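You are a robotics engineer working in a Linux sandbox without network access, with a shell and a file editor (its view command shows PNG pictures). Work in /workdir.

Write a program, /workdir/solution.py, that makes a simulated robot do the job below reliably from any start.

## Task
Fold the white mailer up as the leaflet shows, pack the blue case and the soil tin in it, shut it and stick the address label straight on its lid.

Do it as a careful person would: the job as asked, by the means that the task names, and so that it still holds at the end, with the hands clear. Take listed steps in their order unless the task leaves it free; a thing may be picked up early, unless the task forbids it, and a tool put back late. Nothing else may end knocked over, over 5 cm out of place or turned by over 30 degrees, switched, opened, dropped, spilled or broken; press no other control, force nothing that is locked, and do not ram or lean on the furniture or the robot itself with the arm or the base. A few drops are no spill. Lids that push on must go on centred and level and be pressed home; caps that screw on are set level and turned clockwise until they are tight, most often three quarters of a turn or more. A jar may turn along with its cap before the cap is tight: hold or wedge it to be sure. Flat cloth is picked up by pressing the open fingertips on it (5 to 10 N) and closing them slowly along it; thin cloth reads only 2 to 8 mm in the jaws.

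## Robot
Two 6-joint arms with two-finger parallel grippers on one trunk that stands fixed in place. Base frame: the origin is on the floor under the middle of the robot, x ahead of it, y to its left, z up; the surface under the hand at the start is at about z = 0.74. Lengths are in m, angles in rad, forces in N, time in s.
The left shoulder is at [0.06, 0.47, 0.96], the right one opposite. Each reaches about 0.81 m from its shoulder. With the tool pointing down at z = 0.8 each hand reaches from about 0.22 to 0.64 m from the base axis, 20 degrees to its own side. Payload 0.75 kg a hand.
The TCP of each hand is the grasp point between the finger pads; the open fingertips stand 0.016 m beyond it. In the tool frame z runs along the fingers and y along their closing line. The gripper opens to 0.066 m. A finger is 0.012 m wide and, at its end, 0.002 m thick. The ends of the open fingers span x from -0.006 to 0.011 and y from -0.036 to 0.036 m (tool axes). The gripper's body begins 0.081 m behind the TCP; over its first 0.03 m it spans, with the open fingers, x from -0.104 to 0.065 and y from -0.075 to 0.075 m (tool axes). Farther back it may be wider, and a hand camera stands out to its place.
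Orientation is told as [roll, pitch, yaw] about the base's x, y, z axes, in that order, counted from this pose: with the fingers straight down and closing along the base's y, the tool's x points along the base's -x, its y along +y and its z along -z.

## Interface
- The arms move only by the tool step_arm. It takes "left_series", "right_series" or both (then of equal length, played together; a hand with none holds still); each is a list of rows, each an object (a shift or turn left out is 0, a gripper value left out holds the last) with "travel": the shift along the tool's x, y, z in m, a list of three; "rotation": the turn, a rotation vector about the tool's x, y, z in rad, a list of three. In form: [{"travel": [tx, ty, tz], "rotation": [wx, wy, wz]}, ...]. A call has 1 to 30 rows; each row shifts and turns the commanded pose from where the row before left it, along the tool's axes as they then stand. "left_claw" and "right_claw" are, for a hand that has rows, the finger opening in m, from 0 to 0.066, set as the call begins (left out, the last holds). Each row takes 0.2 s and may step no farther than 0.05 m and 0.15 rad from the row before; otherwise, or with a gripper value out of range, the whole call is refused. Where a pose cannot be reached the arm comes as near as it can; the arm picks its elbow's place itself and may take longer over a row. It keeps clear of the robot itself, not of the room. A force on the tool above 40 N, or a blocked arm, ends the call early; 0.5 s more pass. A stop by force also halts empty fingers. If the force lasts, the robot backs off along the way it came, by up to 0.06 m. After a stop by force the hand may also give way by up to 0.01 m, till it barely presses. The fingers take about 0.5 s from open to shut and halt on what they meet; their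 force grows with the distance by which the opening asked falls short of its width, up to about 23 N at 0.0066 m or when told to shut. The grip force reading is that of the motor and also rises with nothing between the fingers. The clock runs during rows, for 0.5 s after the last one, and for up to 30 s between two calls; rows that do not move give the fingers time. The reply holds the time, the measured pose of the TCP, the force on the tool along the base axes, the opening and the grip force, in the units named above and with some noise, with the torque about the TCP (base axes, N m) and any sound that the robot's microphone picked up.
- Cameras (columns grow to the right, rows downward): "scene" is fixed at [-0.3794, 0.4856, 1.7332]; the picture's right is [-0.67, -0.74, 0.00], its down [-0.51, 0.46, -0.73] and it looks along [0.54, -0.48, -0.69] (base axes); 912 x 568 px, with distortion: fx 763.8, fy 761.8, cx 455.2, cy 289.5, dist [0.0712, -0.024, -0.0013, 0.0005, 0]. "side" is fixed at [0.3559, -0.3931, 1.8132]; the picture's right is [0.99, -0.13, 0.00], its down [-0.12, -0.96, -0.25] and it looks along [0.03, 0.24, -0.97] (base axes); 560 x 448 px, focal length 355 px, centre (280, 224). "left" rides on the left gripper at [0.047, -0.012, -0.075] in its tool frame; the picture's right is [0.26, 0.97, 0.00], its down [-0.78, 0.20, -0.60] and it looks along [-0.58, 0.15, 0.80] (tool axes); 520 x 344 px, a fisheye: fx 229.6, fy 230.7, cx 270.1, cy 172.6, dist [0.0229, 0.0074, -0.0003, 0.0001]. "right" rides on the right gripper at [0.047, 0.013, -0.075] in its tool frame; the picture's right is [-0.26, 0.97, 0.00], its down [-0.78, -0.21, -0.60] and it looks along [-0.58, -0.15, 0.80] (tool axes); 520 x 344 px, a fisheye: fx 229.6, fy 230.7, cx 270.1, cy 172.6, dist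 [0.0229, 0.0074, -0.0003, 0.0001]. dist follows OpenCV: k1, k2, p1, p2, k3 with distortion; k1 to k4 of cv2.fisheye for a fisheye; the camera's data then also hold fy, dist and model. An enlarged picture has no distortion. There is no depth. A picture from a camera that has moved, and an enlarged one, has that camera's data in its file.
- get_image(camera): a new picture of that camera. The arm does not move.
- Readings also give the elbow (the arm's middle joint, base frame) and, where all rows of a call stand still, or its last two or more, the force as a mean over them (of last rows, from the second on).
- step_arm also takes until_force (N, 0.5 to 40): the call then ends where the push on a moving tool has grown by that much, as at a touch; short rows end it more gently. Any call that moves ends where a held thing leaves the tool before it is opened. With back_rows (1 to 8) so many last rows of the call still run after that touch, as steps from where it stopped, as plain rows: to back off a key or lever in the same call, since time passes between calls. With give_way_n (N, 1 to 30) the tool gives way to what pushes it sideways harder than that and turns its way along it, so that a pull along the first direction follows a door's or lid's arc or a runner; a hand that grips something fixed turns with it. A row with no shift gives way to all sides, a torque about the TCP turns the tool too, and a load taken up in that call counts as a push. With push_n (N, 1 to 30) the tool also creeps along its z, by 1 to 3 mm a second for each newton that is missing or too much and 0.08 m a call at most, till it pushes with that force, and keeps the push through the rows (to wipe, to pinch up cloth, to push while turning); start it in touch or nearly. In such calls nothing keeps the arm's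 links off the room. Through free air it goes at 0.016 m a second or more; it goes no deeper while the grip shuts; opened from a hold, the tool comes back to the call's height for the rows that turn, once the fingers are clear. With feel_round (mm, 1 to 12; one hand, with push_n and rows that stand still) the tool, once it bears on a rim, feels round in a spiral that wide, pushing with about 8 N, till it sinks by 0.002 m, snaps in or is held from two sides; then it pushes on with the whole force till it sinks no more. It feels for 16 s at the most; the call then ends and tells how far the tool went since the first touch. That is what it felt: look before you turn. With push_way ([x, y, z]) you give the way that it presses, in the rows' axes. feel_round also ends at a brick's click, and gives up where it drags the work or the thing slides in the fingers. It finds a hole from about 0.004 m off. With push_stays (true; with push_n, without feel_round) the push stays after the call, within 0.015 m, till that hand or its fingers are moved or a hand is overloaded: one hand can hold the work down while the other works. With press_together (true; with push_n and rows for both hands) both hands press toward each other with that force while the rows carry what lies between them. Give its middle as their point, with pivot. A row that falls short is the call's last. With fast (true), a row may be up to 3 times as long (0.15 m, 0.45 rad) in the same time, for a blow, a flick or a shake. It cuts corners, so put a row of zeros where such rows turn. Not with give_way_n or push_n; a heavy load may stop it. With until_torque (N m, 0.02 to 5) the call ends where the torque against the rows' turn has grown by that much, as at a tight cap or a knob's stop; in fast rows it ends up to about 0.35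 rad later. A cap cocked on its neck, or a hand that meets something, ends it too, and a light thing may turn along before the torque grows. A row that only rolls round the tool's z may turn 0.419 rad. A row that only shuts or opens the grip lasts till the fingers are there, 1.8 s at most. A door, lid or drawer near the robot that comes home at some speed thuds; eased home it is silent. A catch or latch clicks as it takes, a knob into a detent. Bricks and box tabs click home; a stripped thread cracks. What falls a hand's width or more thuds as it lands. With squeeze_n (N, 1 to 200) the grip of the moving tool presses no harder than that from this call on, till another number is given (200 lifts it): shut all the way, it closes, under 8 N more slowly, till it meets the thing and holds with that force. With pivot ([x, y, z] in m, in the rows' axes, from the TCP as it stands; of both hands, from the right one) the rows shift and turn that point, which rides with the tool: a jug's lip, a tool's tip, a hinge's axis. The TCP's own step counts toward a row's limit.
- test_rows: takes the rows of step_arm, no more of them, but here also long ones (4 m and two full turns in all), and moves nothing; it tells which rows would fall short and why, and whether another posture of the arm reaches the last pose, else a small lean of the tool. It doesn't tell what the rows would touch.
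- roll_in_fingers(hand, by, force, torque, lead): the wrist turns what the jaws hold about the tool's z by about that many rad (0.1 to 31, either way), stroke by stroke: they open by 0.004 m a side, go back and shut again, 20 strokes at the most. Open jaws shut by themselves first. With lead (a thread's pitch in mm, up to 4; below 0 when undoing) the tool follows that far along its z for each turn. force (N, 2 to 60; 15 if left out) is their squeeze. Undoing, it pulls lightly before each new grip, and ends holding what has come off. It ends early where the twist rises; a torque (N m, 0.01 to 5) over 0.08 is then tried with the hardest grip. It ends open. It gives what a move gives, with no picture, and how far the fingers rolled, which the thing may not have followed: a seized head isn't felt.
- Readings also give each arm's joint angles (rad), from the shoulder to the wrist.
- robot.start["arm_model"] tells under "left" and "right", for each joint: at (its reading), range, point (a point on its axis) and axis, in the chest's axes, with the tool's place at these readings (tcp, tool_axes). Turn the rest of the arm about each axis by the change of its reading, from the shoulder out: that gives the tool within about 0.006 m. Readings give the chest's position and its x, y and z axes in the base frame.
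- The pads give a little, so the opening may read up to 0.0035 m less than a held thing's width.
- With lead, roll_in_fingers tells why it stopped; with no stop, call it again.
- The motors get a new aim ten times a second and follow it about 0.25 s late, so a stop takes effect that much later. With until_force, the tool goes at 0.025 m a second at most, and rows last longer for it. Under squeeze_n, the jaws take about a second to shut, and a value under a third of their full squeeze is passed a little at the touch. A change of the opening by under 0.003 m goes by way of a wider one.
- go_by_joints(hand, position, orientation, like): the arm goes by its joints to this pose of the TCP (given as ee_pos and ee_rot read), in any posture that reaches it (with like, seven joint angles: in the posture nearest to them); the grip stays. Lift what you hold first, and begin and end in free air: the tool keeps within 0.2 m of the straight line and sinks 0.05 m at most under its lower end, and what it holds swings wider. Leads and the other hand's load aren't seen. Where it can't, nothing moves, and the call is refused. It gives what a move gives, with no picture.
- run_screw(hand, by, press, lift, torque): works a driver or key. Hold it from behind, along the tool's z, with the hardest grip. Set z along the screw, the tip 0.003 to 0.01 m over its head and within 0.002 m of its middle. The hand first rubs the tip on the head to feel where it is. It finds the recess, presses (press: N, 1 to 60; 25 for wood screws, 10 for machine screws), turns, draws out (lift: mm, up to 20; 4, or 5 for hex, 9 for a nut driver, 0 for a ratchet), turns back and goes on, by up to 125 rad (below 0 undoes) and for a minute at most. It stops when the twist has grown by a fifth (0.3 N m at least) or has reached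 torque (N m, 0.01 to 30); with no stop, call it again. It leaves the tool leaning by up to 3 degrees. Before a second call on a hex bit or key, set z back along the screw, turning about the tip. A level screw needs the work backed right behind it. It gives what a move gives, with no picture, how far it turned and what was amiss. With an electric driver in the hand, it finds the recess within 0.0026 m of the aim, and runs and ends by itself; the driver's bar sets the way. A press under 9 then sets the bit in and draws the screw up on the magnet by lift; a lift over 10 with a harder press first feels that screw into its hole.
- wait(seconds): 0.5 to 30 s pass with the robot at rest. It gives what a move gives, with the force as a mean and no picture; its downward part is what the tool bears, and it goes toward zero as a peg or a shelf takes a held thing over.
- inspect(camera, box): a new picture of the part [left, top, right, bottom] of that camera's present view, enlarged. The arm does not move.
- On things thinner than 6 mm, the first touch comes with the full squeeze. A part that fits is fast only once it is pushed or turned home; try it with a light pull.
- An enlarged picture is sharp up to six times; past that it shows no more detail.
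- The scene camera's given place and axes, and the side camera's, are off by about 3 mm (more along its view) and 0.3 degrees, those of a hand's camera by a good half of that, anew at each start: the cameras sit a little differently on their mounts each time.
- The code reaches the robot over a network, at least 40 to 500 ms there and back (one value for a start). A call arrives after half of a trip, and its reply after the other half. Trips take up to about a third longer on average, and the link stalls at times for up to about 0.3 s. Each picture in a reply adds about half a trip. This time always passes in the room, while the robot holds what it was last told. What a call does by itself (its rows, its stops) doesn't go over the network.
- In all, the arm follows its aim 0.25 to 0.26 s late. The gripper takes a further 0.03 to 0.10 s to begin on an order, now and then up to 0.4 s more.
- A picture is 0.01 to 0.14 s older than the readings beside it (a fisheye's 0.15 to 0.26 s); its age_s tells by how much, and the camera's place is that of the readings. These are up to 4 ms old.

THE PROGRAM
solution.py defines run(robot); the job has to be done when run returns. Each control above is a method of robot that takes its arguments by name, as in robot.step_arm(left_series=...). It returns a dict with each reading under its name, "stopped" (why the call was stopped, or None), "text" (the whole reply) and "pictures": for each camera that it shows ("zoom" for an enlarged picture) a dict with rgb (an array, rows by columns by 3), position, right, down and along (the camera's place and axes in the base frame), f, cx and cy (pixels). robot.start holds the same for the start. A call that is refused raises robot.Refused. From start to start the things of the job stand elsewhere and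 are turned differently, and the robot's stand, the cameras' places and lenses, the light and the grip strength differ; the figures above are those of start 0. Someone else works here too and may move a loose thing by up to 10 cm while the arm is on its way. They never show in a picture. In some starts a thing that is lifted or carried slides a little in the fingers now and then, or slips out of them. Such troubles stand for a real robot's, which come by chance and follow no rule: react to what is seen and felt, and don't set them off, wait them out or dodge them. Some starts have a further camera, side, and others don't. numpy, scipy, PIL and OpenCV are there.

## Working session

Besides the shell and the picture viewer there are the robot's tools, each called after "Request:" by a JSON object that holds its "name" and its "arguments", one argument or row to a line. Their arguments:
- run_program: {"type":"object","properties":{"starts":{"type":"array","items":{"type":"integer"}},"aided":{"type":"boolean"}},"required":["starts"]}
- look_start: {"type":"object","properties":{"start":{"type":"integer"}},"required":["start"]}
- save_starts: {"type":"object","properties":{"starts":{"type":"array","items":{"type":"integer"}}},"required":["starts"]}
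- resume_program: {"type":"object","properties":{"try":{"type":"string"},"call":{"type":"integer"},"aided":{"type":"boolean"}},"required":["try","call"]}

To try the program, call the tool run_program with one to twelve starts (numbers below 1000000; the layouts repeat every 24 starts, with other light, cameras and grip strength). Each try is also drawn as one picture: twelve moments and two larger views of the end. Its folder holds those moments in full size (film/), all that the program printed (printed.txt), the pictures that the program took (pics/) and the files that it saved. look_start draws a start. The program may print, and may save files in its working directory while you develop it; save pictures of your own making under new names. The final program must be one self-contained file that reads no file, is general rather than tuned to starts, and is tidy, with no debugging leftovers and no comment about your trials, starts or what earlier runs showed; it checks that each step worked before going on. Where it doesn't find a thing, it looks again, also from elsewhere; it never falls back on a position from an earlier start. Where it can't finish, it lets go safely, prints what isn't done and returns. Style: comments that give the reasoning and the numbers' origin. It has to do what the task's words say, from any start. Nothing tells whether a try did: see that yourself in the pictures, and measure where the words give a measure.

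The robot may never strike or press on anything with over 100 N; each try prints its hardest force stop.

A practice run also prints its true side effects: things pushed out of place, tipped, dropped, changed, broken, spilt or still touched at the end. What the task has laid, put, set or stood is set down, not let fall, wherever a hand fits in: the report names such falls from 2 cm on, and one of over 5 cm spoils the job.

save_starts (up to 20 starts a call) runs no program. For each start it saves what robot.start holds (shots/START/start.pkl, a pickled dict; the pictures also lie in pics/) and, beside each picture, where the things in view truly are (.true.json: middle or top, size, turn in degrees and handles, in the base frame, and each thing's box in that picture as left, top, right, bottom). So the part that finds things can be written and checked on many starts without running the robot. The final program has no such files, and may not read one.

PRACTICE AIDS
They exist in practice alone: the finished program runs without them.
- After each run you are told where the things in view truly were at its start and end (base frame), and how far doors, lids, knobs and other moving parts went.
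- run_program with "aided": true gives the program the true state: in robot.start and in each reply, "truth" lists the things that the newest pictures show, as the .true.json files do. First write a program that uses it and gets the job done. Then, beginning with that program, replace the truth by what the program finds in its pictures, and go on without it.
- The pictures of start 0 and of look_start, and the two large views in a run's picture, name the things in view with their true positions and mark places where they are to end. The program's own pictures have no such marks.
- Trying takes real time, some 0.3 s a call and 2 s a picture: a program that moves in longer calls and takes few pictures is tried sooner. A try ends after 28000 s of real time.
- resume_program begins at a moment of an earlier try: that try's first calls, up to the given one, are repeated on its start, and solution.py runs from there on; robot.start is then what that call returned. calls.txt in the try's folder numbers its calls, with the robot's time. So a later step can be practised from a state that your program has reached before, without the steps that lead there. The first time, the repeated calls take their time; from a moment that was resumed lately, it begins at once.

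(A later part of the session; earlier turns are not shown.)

```bash
cd /workdir; wc -l src/*; cat src/p8*.py
```

```text
   140 src/p1_geometry.py
   143 src/p2_arm.py
   197 src/p3_shapes.py
   272 src/p4_vision.py
   285 src/p5_motion.py
   346 src/p6_folding.py
   319 src/p7_closing.py
   232 src/p8_planning.py
   171 src/p9_job.py
  2105 total


# ---------------------------------------------------------------------------------------------
# Planning: no one place suits all steps, so the mailer is slid to where the next ones fit
# ---------------------------------------------------------------------------------------------

# The places considered: x, y and yaw, in steps of 10 mm and 10 degrees.
PLACES = grid(np.arange(250, 491, 10), np.arange(-200, 201, 10), np.arange(-180, 180, 10))
LATTICE = (25, 41, 36)
FLOOR_CORNERS = grid([-85, 85], [-45, 45], [0])


class Rehearsal(Rig):
    """Goes through moves without the robot, and notes the poses and the room that they take."""

    def __init__(self, rig):
        vars(self).update(vars(rig), frame=Pose(), attempt=0)
        self.hands = {s: copy.copy(hand) for s, hand in rig.hands.items()}
        self.case, self.tin = copy.copy(rig.case), copy.copy(rig.tin)
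        self.mailer = rig.mailer.but(dict(x=0, y=0, yaw=0))
        self.poses, self.solids = {}, [self.mailer.points()]

    def follow(self, paths, times, **options):
        for (hand, _, claw, *_), path in paths.items():
            hand = self.hands[hand.side]
            hand.goal, hand.gap = path[-1], hand.gap if claw is None else claw
            for pose in path:
                # Poses within about 15 mm and 10 degrees of each other count as one.
                key = (hand.side, *np.rint(pose.p / 15), *np.rint(5 * pose.R.ravel()))
                if key not in self.poses:
                    self.poses[key] = (hand, pose)
                    self.solids.append(pose(gripper_points(hand.gap)))

    def fly(self, hand, pose, claw=None):
        self.follow({hand.to(claw=claw): stack([pose])}, None)

    def arrive(self, *moves, within=0, **options):
        self.go(*moves, **options)

    def where(self, hand):
        return self.goal(hand)

    def skip(self, *args, **options):
        pass

    look = wait = require = skip

    def fits(self, places, spare=0):
        """For each place of the mailer: is all that was noted in reach, by `spare` degrees, and clear?"""
        frames = flat(*np.transpose(places))
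        good = self.ground.table[self.ground.cell(frames(FLOOR_CORNERS))].all(1)
        for hand, pose in self.poses.values():
            good[good] = hand.leeway(frames[good] @ pose) > spare
        solids = np.vstack(self.solids)
        solids = np.maximum(solids[solids[:, 2].argsort()], (-np.inf, -np.inf, 0))
        lowest = solids[np.unique(np.rint(solids[:, :2] / 8), axis=0, return_index=True)[1]]
        for part in range(20):
            good[good] = self.ground.above(frames[good](lowest[part::20])).min(1) >= 0
        return good


def place_of(rig):
    return np.array([rig.mailer["x"], rig.mailer["y"], wrap(rig.mailer["yaw"])])


def shift_to(rig, places):
    return wrap(places - place_of(rig), np.array([1e4, 1e4, 360]))


def rehearse(rig, step):
    trials = [Rehearsal(rig) for _ in step.ways]
    for trial, way in zip(trials, step.ways):
        way(trial)
        if step.ahead:
            mailer = trial.mailer
            step.ahead(trial)
            trial.mailer = mailer
    return trials


def best_place(rig, steps, good):
    """Of the good places, that which suits the longest run of the steps, with 20 mm to spare if it can."""
    scores = []
    for step in steps:
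        trials = rehearse(rig, step)
        fits = np.array([trial.fits(PLACES[good]) for trial in trials])
        if not fits.any():
            break
        rig, good[good] = trials[fits.sum(1).argmax()], fits.any(0)
        spare = distance_transform_edt(good.reshape(LATTICE), sampling=(10, 10, 14)).ravel()
        scores.append(np.minimum(spare, 20) + 0.02 * spare)
    if not scores:
        raise Stuck(f"there is no room to {steps[0].name}")
    return PLACES[np.argmax(10 * (scores[0] > 0) * len(scores) + sum(scores))]


def handles(rig):
    """The ways to take hold of the mailer: one hand grips what stands up, or else two press on it."""
    mailer, grips = rig.mailer, []
    for s in SIDES if mailer["lid"] < 12 else ():
        if mailer["outer", s] > 80:
            grips.append(side_grip(rig, s, forward=15).poses[0])
        elif mailer["outer", s] < 12 and mailer["back ear", s] > 68 and mailer["back"] < 60:
            place = on(rig, ("back ear", s), (127.5 * s, 90, 1.5)).p
            grips += [Pose(place, tool(-Z, X, bulk)) for bulk in ((-Y, Y) if mailer["back"] < 12 else (-Y,))]
    if grips:
        return [[hand.to(grip, claw=28)] for grip in grips for hand in rig.hands.values()]
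    # Fingertips hold little better than the table does, so they press far out.
    spots = [(89.5 * s, -35, 60) if mailer["outer", s] > 80 else (143 * s, 0, CARD) if mailer["outer", s] < 12
             else (65 * s, 0, CARD) for s in SIDES]
    if mailer["front"] < 5 and mailer["back"] < 5:
        spots += [(0, 262, CARD), (0, 190, CARD), (0, -92, CARD)]
    pairs = []
    for pair in itertools.permutations(np.array(spots), 2):
        out = (pair[0] - pair[1]) * (1, 1, 0)
        if np.linalg.norm(out) > 120:
            along = np.cross(Z, unit(out))
            pairs.append([rig.hands[s].to(fingertip(spot, turn(along, 17 * s) @ tool(-Z, along, s * out), ZERO, 20),
                                          claw=20, push=-8 * Z) for s, spot in zip(SIDES, pair)])
    return pairs


def tolls(rig):
    """For each way to hold the mailer, what it costs to slide it through each place."""
    free = Rehearsal(rig).fits(PLACES).reshape(LATTICE)
    frames, prices = flat(*PLACES.T), []
    for moves in handles(rig):
        trial = Rehearsal(rig)
        trial.solids = []
        for move in moves:
            trial.fly(move.hand, move.poses[0], move.claw)
            trial.fly(move.hand, move.poses[0] + 60 * Z)
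        tips = frames(np.array([move.poses[0].p for move in moves]))
        # The table has to bear the fingertips, and the arms must not cross.
        good = rig.ground.table[rig.ground.cell(tips)].all(1)
        if len(moves) > 1:
            good &= unit(tips[:, 1] - tips[:, 0])[:, 1] > 0.55
        else:
            good &= moves[0].hand.side * tips[:, 0, 1] < 60
        good[good] = trial.fits(PLACES[good], 3)
        # Pressing where the far end of the blank is free to lag behind turns it less well.
        slip = 0.5 * any(0 < move.poses[0].p[1] - 150 < 80 for move in moves)
        prices.append(1 + slip + 30 * ~free + 2 * ~minimum_filter(free, (3, 3, 1)) + 100 * ~good.reshape(LATTICE))
    return np.reshape(prices, (len(prices), -1))


def costs_to(target, prices):
    price, cost = prices.min(0).reshape(LATTICE), np.where((PLACES == target).all(1), 0, np.inf).reshape(LATTICE)
    for _ in range(sum(LATTICE)):
        cost = np.minimum(cost, price + minimum_filter(cost, 3, mode=("nearest", "nearest", "wrap")))
    return cost.ravel()


def next_leg(rig, prices, cost):
    """The handles and the end of the straight leg, up to 150 mm and 45 degrees, that gains most."""
    here, shifts = place_of(rig), shift_to(rig, PLACES)
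    gains = cost < max(cost[np.abs(shifts).sum(1).argmin()], 0.5)
    near = np.flatnonzero(gains & (np.abs(shifts) <= (150, 150, 45)).all(1))
    passed = np.rint((here + shifts[near, None] * np.linspace(0, 1, 12)[:, None] - PLACES[0]) / 10).astype(int)
    passed = np.ravel_multi_index(tuple(np.moveaxis(passed, -1, 0)), LATTICE, mode=("clip", "clip", "wrap"))
    length = np.abs(shifts[near]).max(1) / 10 + 0.01 * np.linalg.norm(shifts[near], axis=1)
    # The way to take hold has to suit the very place where the mailer lies.
    out_of_reach = [any(move.hand.leeway(flat(*here) @ stack([move.poses[0], move.poses[0] + 60 * Z])).min() < -1
                        for move in moves) for moves in handles(rig)]
    totals = (cost[near] + 0.7 * length * prices[:, passed].mean(-1) + prices[:, passed[:, 0]] + 5 * (cost[near] > 0)
              + 1000 * np.c_[out_of_reach])
    pair, end = np.unravel_index(totals.argmin(), totals.shape)
    return handles(rig)[pair], here + shifts[near[end]]


def sliding_to(rig, end):
    """The turns and shifts that take the mailer to a place, where it is expected from now on."""
    way = [rig.frame.inverse() @ flat(*(place_of(rig) + share * shift_to(rig, end))) for share in sweep(0, 1, 1 / 6)]
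    rig.expect(dict(zip(("x", "y", "yaw"), end)))
    return way


def carry(rig, moves, end):
    hand, grip = moves[0].hand, moves[0].poses[0]
    grasp(rig, *moves)
    rig.arrive(hand.to(*[part @ grip + Z for part in sliding_to(rig, end)]), step=15, swing=5, within=3)
    let_go(rig, hand, back=60)


def drag(rig, moves, end):
    """Two hands press on the card and take it along. The table's friction is about half of their push."""
    press(rig, *moves)
    hands, way, drags = [move.hand for move in moves], sliding_to(rig, end), []
    for move in moves:
        pose = rig.goal(move.hand)
        shift = way[-1](pose.p) - pose.p
        drags.append(move.hand.to(*[part @ pose for part in way], push=move.push + 5 * shift / max(np.linalg.norm(shift), 10)))
    rig.go(*drags, step=10, swing=4, hold=1)
    # The soft arms fall short and the fingertips creep, so they go on by what the card still lacks.
    with suppress(Setback):
        for _ in range(3):
            rig.look(hands=hands)
            tips = np.array([rig.where(hand).p for hand in hands])
            lacks = (rig.frame.inverse() @ flat(*end))(tips) - tips
            most = np.linalg.norm(lacks, axis=1).max()
            if most < 6:
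                break
            rig.go(*[hand.to(rig.goal(hand) + lack * min(1, 18 / most)) for hand, lack in zip(hands, lacks)], step=5, hold=1)
    rig.go(*[hand.to(rig.where(hand) + 10 * Z, rig.where(hand) + 60 * Z, push=ZERO) for hand in hands])


def slide(rig, moves, end):
    rig.approach(*[hover(move, 60) for move in moves])
    (carry if len(moves) == 1 else drag)(rig, moves, end)
    rig.look(hands=[move.hand for move in moves])


def make_room(rig, steps):
    """Returns a way to do the first of the steps, after sliding the mailer if none fits where it lies."""
    trials = dict(zip(steps[0].ways, rehearse(rig, steps[0])))

    def fitting(place, spare=0):
        return next((way for way, trial in trials.items() if trial.fits([place], spare)[0]), None)

    if way := fitting(place_of(rig), 2):
        return way
    prices = tolls(rig)
    # Most steps need the lid to point away from the robot.
    target = best_place(rig, steps, (np.abs(PLACES[:, 2] + 90) <= 40) & (prices.min(0) < 100))
    cost = costs_to(target, prices)
    for leg in range(10):
        miss, way = np.abs(shift_to(rig, target) / (7, 7, 3)).max(), fitting(place_of(rig))
        if miss < (2 if way else 0.8) + 0.2 * leg:
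            rig.withdraw()
            return way or fitting(target)
        slide(rig, *next_leg(rig, prices, cost))
    raise Setback("the mailer will not slide to its place")
```

```bash
cd /workdir; cat src/p5*.py
```

```text
# ---------------------------------------------------------------------------------------------
# Motion
# ---------------------------------------------------------------------------------------------

class Ground:
    """How high things may stand on and round the table, on a grid in the room."""

    CELL, CORNER, SIZE = 5.0, np.array([50.0, -750.0]), (170, 300)

    def __init__(self):
        self.cells = np.c_[self.CORNER + self.CELL * grid(*map(np.arange, self.SIZE)), np.zeros(np.prod(self.SIZE))]
        self.table = np.ones(self.SIZE, np.uint8)
        self.settle(self.unseen())

    def unseen(self):
        """What is not known to be free counts as low in the hands' reach, and as tall beyond it."""
        return np.where(self.cells[:, 0] > 620, 330.0, 85.0)

    def carve(self, views, mailer, case, label):
        """A cell is free if it shows green in some picture, lies under the blank or is off the table."""
        free = cKDTree(mailer.points()).query(self.cells, distance_upper_bound=8)[0] < 8
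        for view in views:
            near = np.linalg.norm(self.cells - view.pose().p, axis=1) < (450 if view.camera.hand else np.inf)
            free |= near & (view.sample(self.cells, view.green)[0] > 0.6)
        free, speck = free.reshape(self.SIZE).astype(np.uint8), np.ones((3, 3))
        _, patches = cv2.connectedComponents(cv2.morphologyEx(free, cv2.MORPH_OPEN, speck))
        largest = patches == 1 + np.bincount(patches.ravel())[1:].argmax()
        self.table = cv2.fillConvexPoly(np.zeros_like(free), cv2.convexHull(cv2.findNonZero(largest.astype(np.uint8))), 1)
        taken = cv2.erode(self.table, speck, iterations=3) & (1 - free)
        taken = cv2.morphologyEx(taken, cv2.MORPH_OPEN, speck, iterations=3).ravel()
        heights = np.where(np.linalg.norm(self.cells - case.frame.p, axis=1) < 155, BOARD + case.size[2], self.unseen())
        # The feeder is a block 120 mm square, with its middle 41 mm behind the label's.
        feeder = np.abs(label.frame.inverse()(self.cells)[:, :2] - (0, 41)).max(1)
        self.settle(np.where(feeder < 100, FEEDER * (feeder < 60), taken * heights))

    def settle(self, heights):
        """Takes over heights, adds the robot's own plate, and widens all by a margin of 10 mm."""
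        heights = np.where(self.cells[:, 0] < 162, np.maximum(heights, 100), heights)
        self.heights = cv2.dilate(heights.reshape(self.SIZE), cv2.getStructuringElement(cv2.MORPH_ELLIPSE, (5, 5)))

    def cell(self, points):
        cell = np.clip(np.rint((points[..., :2] - self.CORNER) / self.CELL).astype(int), 0, np.subtract(self.SIZE, 1))
        return cell[..., 0], cell[..., 1]

    def above(self, points):
        """How far points lie over what may stand there."""
        return points[..., 2] - self.heights[self.cell(points)]


class Slipped(Setback):
    """What the hand held has left it."""


Load = namedtuple("Load", "hand thing taken points")        # the hand's pose on taking it; points in its frame


class Rig:
    """The hands and the cameras. Moves are given in `frame`, which is mostly the mailer's."""

    def __init__(self, robot):
        self.robot, self.frame = robot, Pose()
        self.hands = {s: Hand(robot.start, s) for s in SIDES}
        self.cameras = {hand.name: Camera(hand) for hand in self.hands.values()}
        self.wide = {}      # the fixed cameras' whole pictures
        for name, picture in robot.start["pictures"].items():
            if name not in self.cameras:
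                self.cameras[name] = Camera()
                self.wide[name] = View(picture, self.cameras[name])
        self.ground = Ground()
        self.mailer = Shape(mailer_panels(), CARD, x=380)
        self.case, self.tin, self.label = loose_things()
        self.load = None
        self.clicks = self.attempt = 0
        self.squared = self.wiped = False

    def goal(self, hand):
        return self.frame.inverse() @ hand.goal

    def where(self, hand):
        return self.frame.inverse() @ hand.pose()

    def go(self, *moves, step=30, swing=6.3, hold=0, **options):
        """Moves the hands together along straight lines: `step` mm and `swing` degrees a row."""
        paths = {}
        for move in moves:
            path = [move.hand.goal]
            for pose in move.poses:
                path += path[-1].line(self.frame @ pose, step, swing)
            paths[move] = stack(path)
        count = max(1, *(len(path.p) - 1 for path in paths.values()))
        self.follow(paths, np.r_[sweep(0, 1, 1 / (count - 0.5)), np.ones(hold)], **options)

    def follow(self, paths, times, ramp=False, squeeze=None, free=False):
        """Plays paths at the given shares of their length. With `ramp`, pushes change gradually."""
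        aims, orders = {}, {"squeeze_n": squeeze} if squeeze else {}
        for (hand, _, claw, push, contact), path in paths.items():
            if hand.leeway(path).min() < min(-5, hand.leeway(path[0]) - 1):
                raise Setback(f"the {hand.name} hand cannot reach")
            q = np.transpose([np.interp(times, np.linspace(0, 1, len(path.p)), joint) for joint in hand.joints(path).T])
            before, hand.push = hand.push, hand.push if push is None else self.frame.R @ push
            aims[hand] = hand.aims(q, [before + (hand.push - before) * (u if ramp else 1) for u in times], contact)
            hand.goal = path[-1]
            if claw is not None:
                hand.claw, orders[hand.name + "_claw"] = claw, claw / 1e3
        self.play(aims, orders)
        for hand in aims if free else ():
            hand.learn()

    def play(self, aims, orders):
        """Sends the aims as rows, within step_arm's limits of 50 mm, 0.15 rad and 30 rows."""
        rows, at = [], [hand.aim for hand in aims]
        for poses in zip(*aims.values()):
            count = max(len(a.line(b, 45, 8.4)) for a, b in zip(at, poses))
            rows += zip(*[[Pose(a.p + u * (b.p - a.p), a.R @ rotation(u * rotvec(a.R.T @ b.R)))
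                           for u in np.arange(1, count + 1) / count] for a, b in zip(at, poses)])
            at = poses
        for first in range(0, len(rows), 30):
            for hand, poses in zip(aims, zip(*rows[first:first + 30])):
                steps = [(a @ Pose(-TIP)).inverse() @ b @ Pose(-TIP) for a, b in zip((hand.aim,) + poses, poses)]
                orders[hand.name + "_series"] = [dict(travel=list(s.p / 1e3), rotation=list(rotvec(s.R))) for s in steps]
                hand.aim = poses[-1]
            try:
                reply = self.note(self.robot.step_arm(**orders))
            except self.robot.Refused as refusal:
                reply = dict(self.note(self.robot.wait(seconds=0.5)), stopped=str(refusal))
            stop = reply["stopped"] or next((line for line in reply["text"].splitlines()
                                             if "out of reach" in line or "would meet" in line), None)
            if not stop:
                continue
            slipped = "held thing" in stop
            if slipped and not self.load:
                # Card that slides off a fingertip ends the call too, and does no harm.
                row = re.search(r"row (\d+)", stop)
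                left = rows[min(first + (int(row[1]) if row else 30), len(rows)) - 1:]
                for hand in sorted(self.hands.values(), key=lambda hand: hand in aims):
                    wanted = dict(zip(aims, left[0])).get(hand, hand.aim)
                    hand.rest()
                    self.take_aim(hand, wanted)
                return self.play(dict(zip(aims, zip(*left))), orders) if len(left) > 1 else None
            for hand in self.hands.values():
                hand.rest()
                hand.goal, hand.push = hand.pose(), ZERO
                self.take_aim(hand, hand.aim)
            raise (Slipped if slipped else Setback)(stop)

    def note(self, reply):
        for hand in self.hands.values():
            hand.read(reply)
        self.clicks += sum(line.count("click") for line in reply["text"].splitlines() if "heard" in line)
        return reply

    def wait(self, seconds):
        self.note(self.robot.wait(seconds=seconds))

    def arrive(self, *moves, within=1.5, **options):
        """A move through free air, corrected until the hands truly stand at its end."""
        self.go(*moves, free=True, **options)
        for _ in range(2):
            late = [move.hand for move in moves if np.linalg.norm(move.hand.pose().p - move.hand.goal.p) > within]
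            if late:
                self.go(*[hand.to() for hand in late], free=True, hold=1)

    def fly(self, hand, pose, claw=None):
        """Takes a hand to a pose by its joints, the shortest way that keeps clear of everything."""
        other, start, end = self.hands[-hand.side], hand.goal, self.frame @ pose
        body = np.vstack([gripper_points(hand.gap)[::2], gripper_points(hand.gap if claw is None else claw)[1::2],
                          self.load.points if self.load and self.load.hand is hand else ZERO])
        things = cKDTree(np.vstack([self.mailer.points(), other.pose()(gripper_points(other.gap))]))
        routes = [[]] + [via for h in (20, 50, 100, 170) for via in ([start + h * Z], [end + h * Z], [start + h * Z, end + h * Z])]
        routes += [[start + h * Z, self.parking(hand), end + h * Z] for h in (0, 60, 130)]
        best, skim = (-np.inf, None), 0
        if self.load:       # a load goes round things rather than over them, so that it would not fall far
            ring = [end + radius * polar(X, Y, angle) for radius in (60, 120, 180) for angle in range(0, 360, 30)]
            ring.sort(key=lambda via: np.linalg.norm(via.p - start.p) + np.linalg.norm(via.p - end.p))
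            routes[1:1], skim = [[Pose(via.p, R)] for via in ring for R in (end.R, start.R)], 10
        for via in routes:
            if via and hand.leeway(stack(via)).min() < 0:
                continue
            path = self.joint_path(hand, stack([start, *via, end]))
            points = path(body)
            gaps = np.minimum(things.query(points, distance_upper_bound=30)[0], self.ground.above(points) + skim).min(1)
            # 20 mm allow for the arm's lag and sag; less will do near ends that lie nearer themselves.
            need = np.minimum.reduce([gaps[i] + 0.25 * np.linalg.norm(path.p - path.p[i], axis=1) for i in (0, -1)])
            spare = (gaps - np.minimum(need, 20)).min()
            if spare > best[0]:
                best = (spare, path)
            if spare > -2:
                break
        rows = int(np.ceil((len(best[1].p) - 1) / 2))
        times = np.r_[np.arange(1, rows), rows - 0.4, rows - 0.1, rows] / rows        # easing out
        self.follow({hand.to(claw=claw, push=ZERO): best[1]}, times, free=True)
        if not hand.aim_known:
            self.take_aim(hand, hand.aim)

    def take_aim(self, hand, pose):
        """Rows are relative, so only a move by the joints makes sure where the robot aims."""
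        tcp = pose @ Pose(-TIP)
        try:
            reply = self.robot.go_by_joints(hand=hand.name, position=list((tcp.p + TABLE) / 1e3), like=hand.posture,
                                            orientation=list(Rotation.from_matrix(tcp.R @ DOWN).as_euler("xyz")))
        except self.robot.Refused:
            return
        if self.note(reply)["stopped"]:
            hand.rest()
        else:
            hand.aim, hand.aim_known = pose, True

    @staticmethod
    def joint_path(hand, corners):
        """Poses half a row apart, with the joints moving evenly and resting at each corner."""
        corners, q = hand.joints(corners), []
        for a, b in zip(corners, corners[1:]):
            rough = hand.chain(np.linspace(a, b, 9))[0]
            turns = np.linalg.norm(rotvec(np.swapaxes(rough.R[1:], 1, 2) @ rough.R[:-1]), axis=1)
            rows = 8 * max(np.linalg.norm(np.diff(rough.p, axis=0), axis=1).max() / 40, turns.max() / 0.135)
            q += [a] + list(np.linspace(a, b, 2 * int(rows) + 3))
        return hand.chain(np.array(q))[0]

    @staticmethod
    def parking(hand):
        """Out to the hand's own side, high over the low things and out of the cameras' way."""
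        return Pose((330, -350 * hand.side, 190), tool(-Z, Y, X))

    def park(self, hand):
        self.fly(hand, self.frame.inverse() @ self.parking(hand), claw=66)

    def withdraw(self):
        """Takes the hands that are over the mailer out to their sides, where they hide little."""
        for s, hand in self.hands.items():
            at = self.goal(hand)
            aside = Pose((210 * s, np.clip(at.p[1], -20, 20), 170), at.R)
            if s * at.p[0] < 200 or at.p[2] < 120:
                if hand.leeway(self.frame @ aside) > 5 and at.R[2, 2] < -0.8 and self.frame.R[1, 0] < -0.7:
                    self.fly(hand, aside)
                else:
                    self.park(hand)

    def picture(self, name):
        return View(self.robot.get_image(camera=name)["pictures"][name], self.cameras[name])

    def zoom(self, name, points):
        """An enlarged picture of what lies round some points, or None if they are out of view."""
        wide = self.wide[name]
        pixels, size = wide.pixels(points), np.array(wide.rgb.shape[1::-1])
        low, high = np.clip([pixels.min(0) - 25, pixels.max(0) + 25], 0, size).astype(int)
        if (high - low).min() < 20:
            return None
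        reply = self.robot.inspect(camera=name, box=[*low.tolist(), *high.tolist()])
        return View(reply["pictures"]["zoom"], self.cameras[name])

    def look(self, *creases, hands=()):
        """Measures the mailer's place and some creases, and tells whether all was as expected.

        In doubt it searches farther round, at last with all cameras.
        """
        views = [self.zoom(name, self.mailer.points()) for name in (self.wide if creases else ["scene"])]
        views += [self.picture(hand.name) for hand in hands]
        for span, swing, enough in ((0, 0, 0.68), (40, 20, 0.45), (140, 40, 0.45)):
            if span > 100:
                views += [self.picture(name) for name in self.cameras]
            views = [view for view in views if view]
            mailer = measure(views, self.mailer, creases, span, swing)
            found, shown = agreement(views, mailer)
            expected = all(abs(mailer[crease] - self.mailer[crease]) < 9 for crease in creases)
            if found > max(enough * shown, 30) and (span or expected):
                self.mailer, self.frame = mailer, mailer.frame()
                return not span
        raise Setback("the mailer is not to be seen where it was")

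    def approach(self, *moves, creases=()):
        """Flies hands to poses just short of the mailer and looks again: it may have been moved."""
        before = self.frame
        for move in moves:
            self.fly(move.hand, move.poses[0], move.claw)
        self.look(*creases, hands=[move.hand for move in moves])
        self.require(np.abs((before.inverse() @ self.frame)(100 * np.eye(3)) - 100 * np.eye(3)).max() < 15,
                     "the mailer has moved")
        self.arrive(*moves)

    def expect(self, angles):
        self.mailer = self.mailer.but(angles)

    def require(self, condition, trouble):
        if not condition:
            raise Setback(trouble)
```

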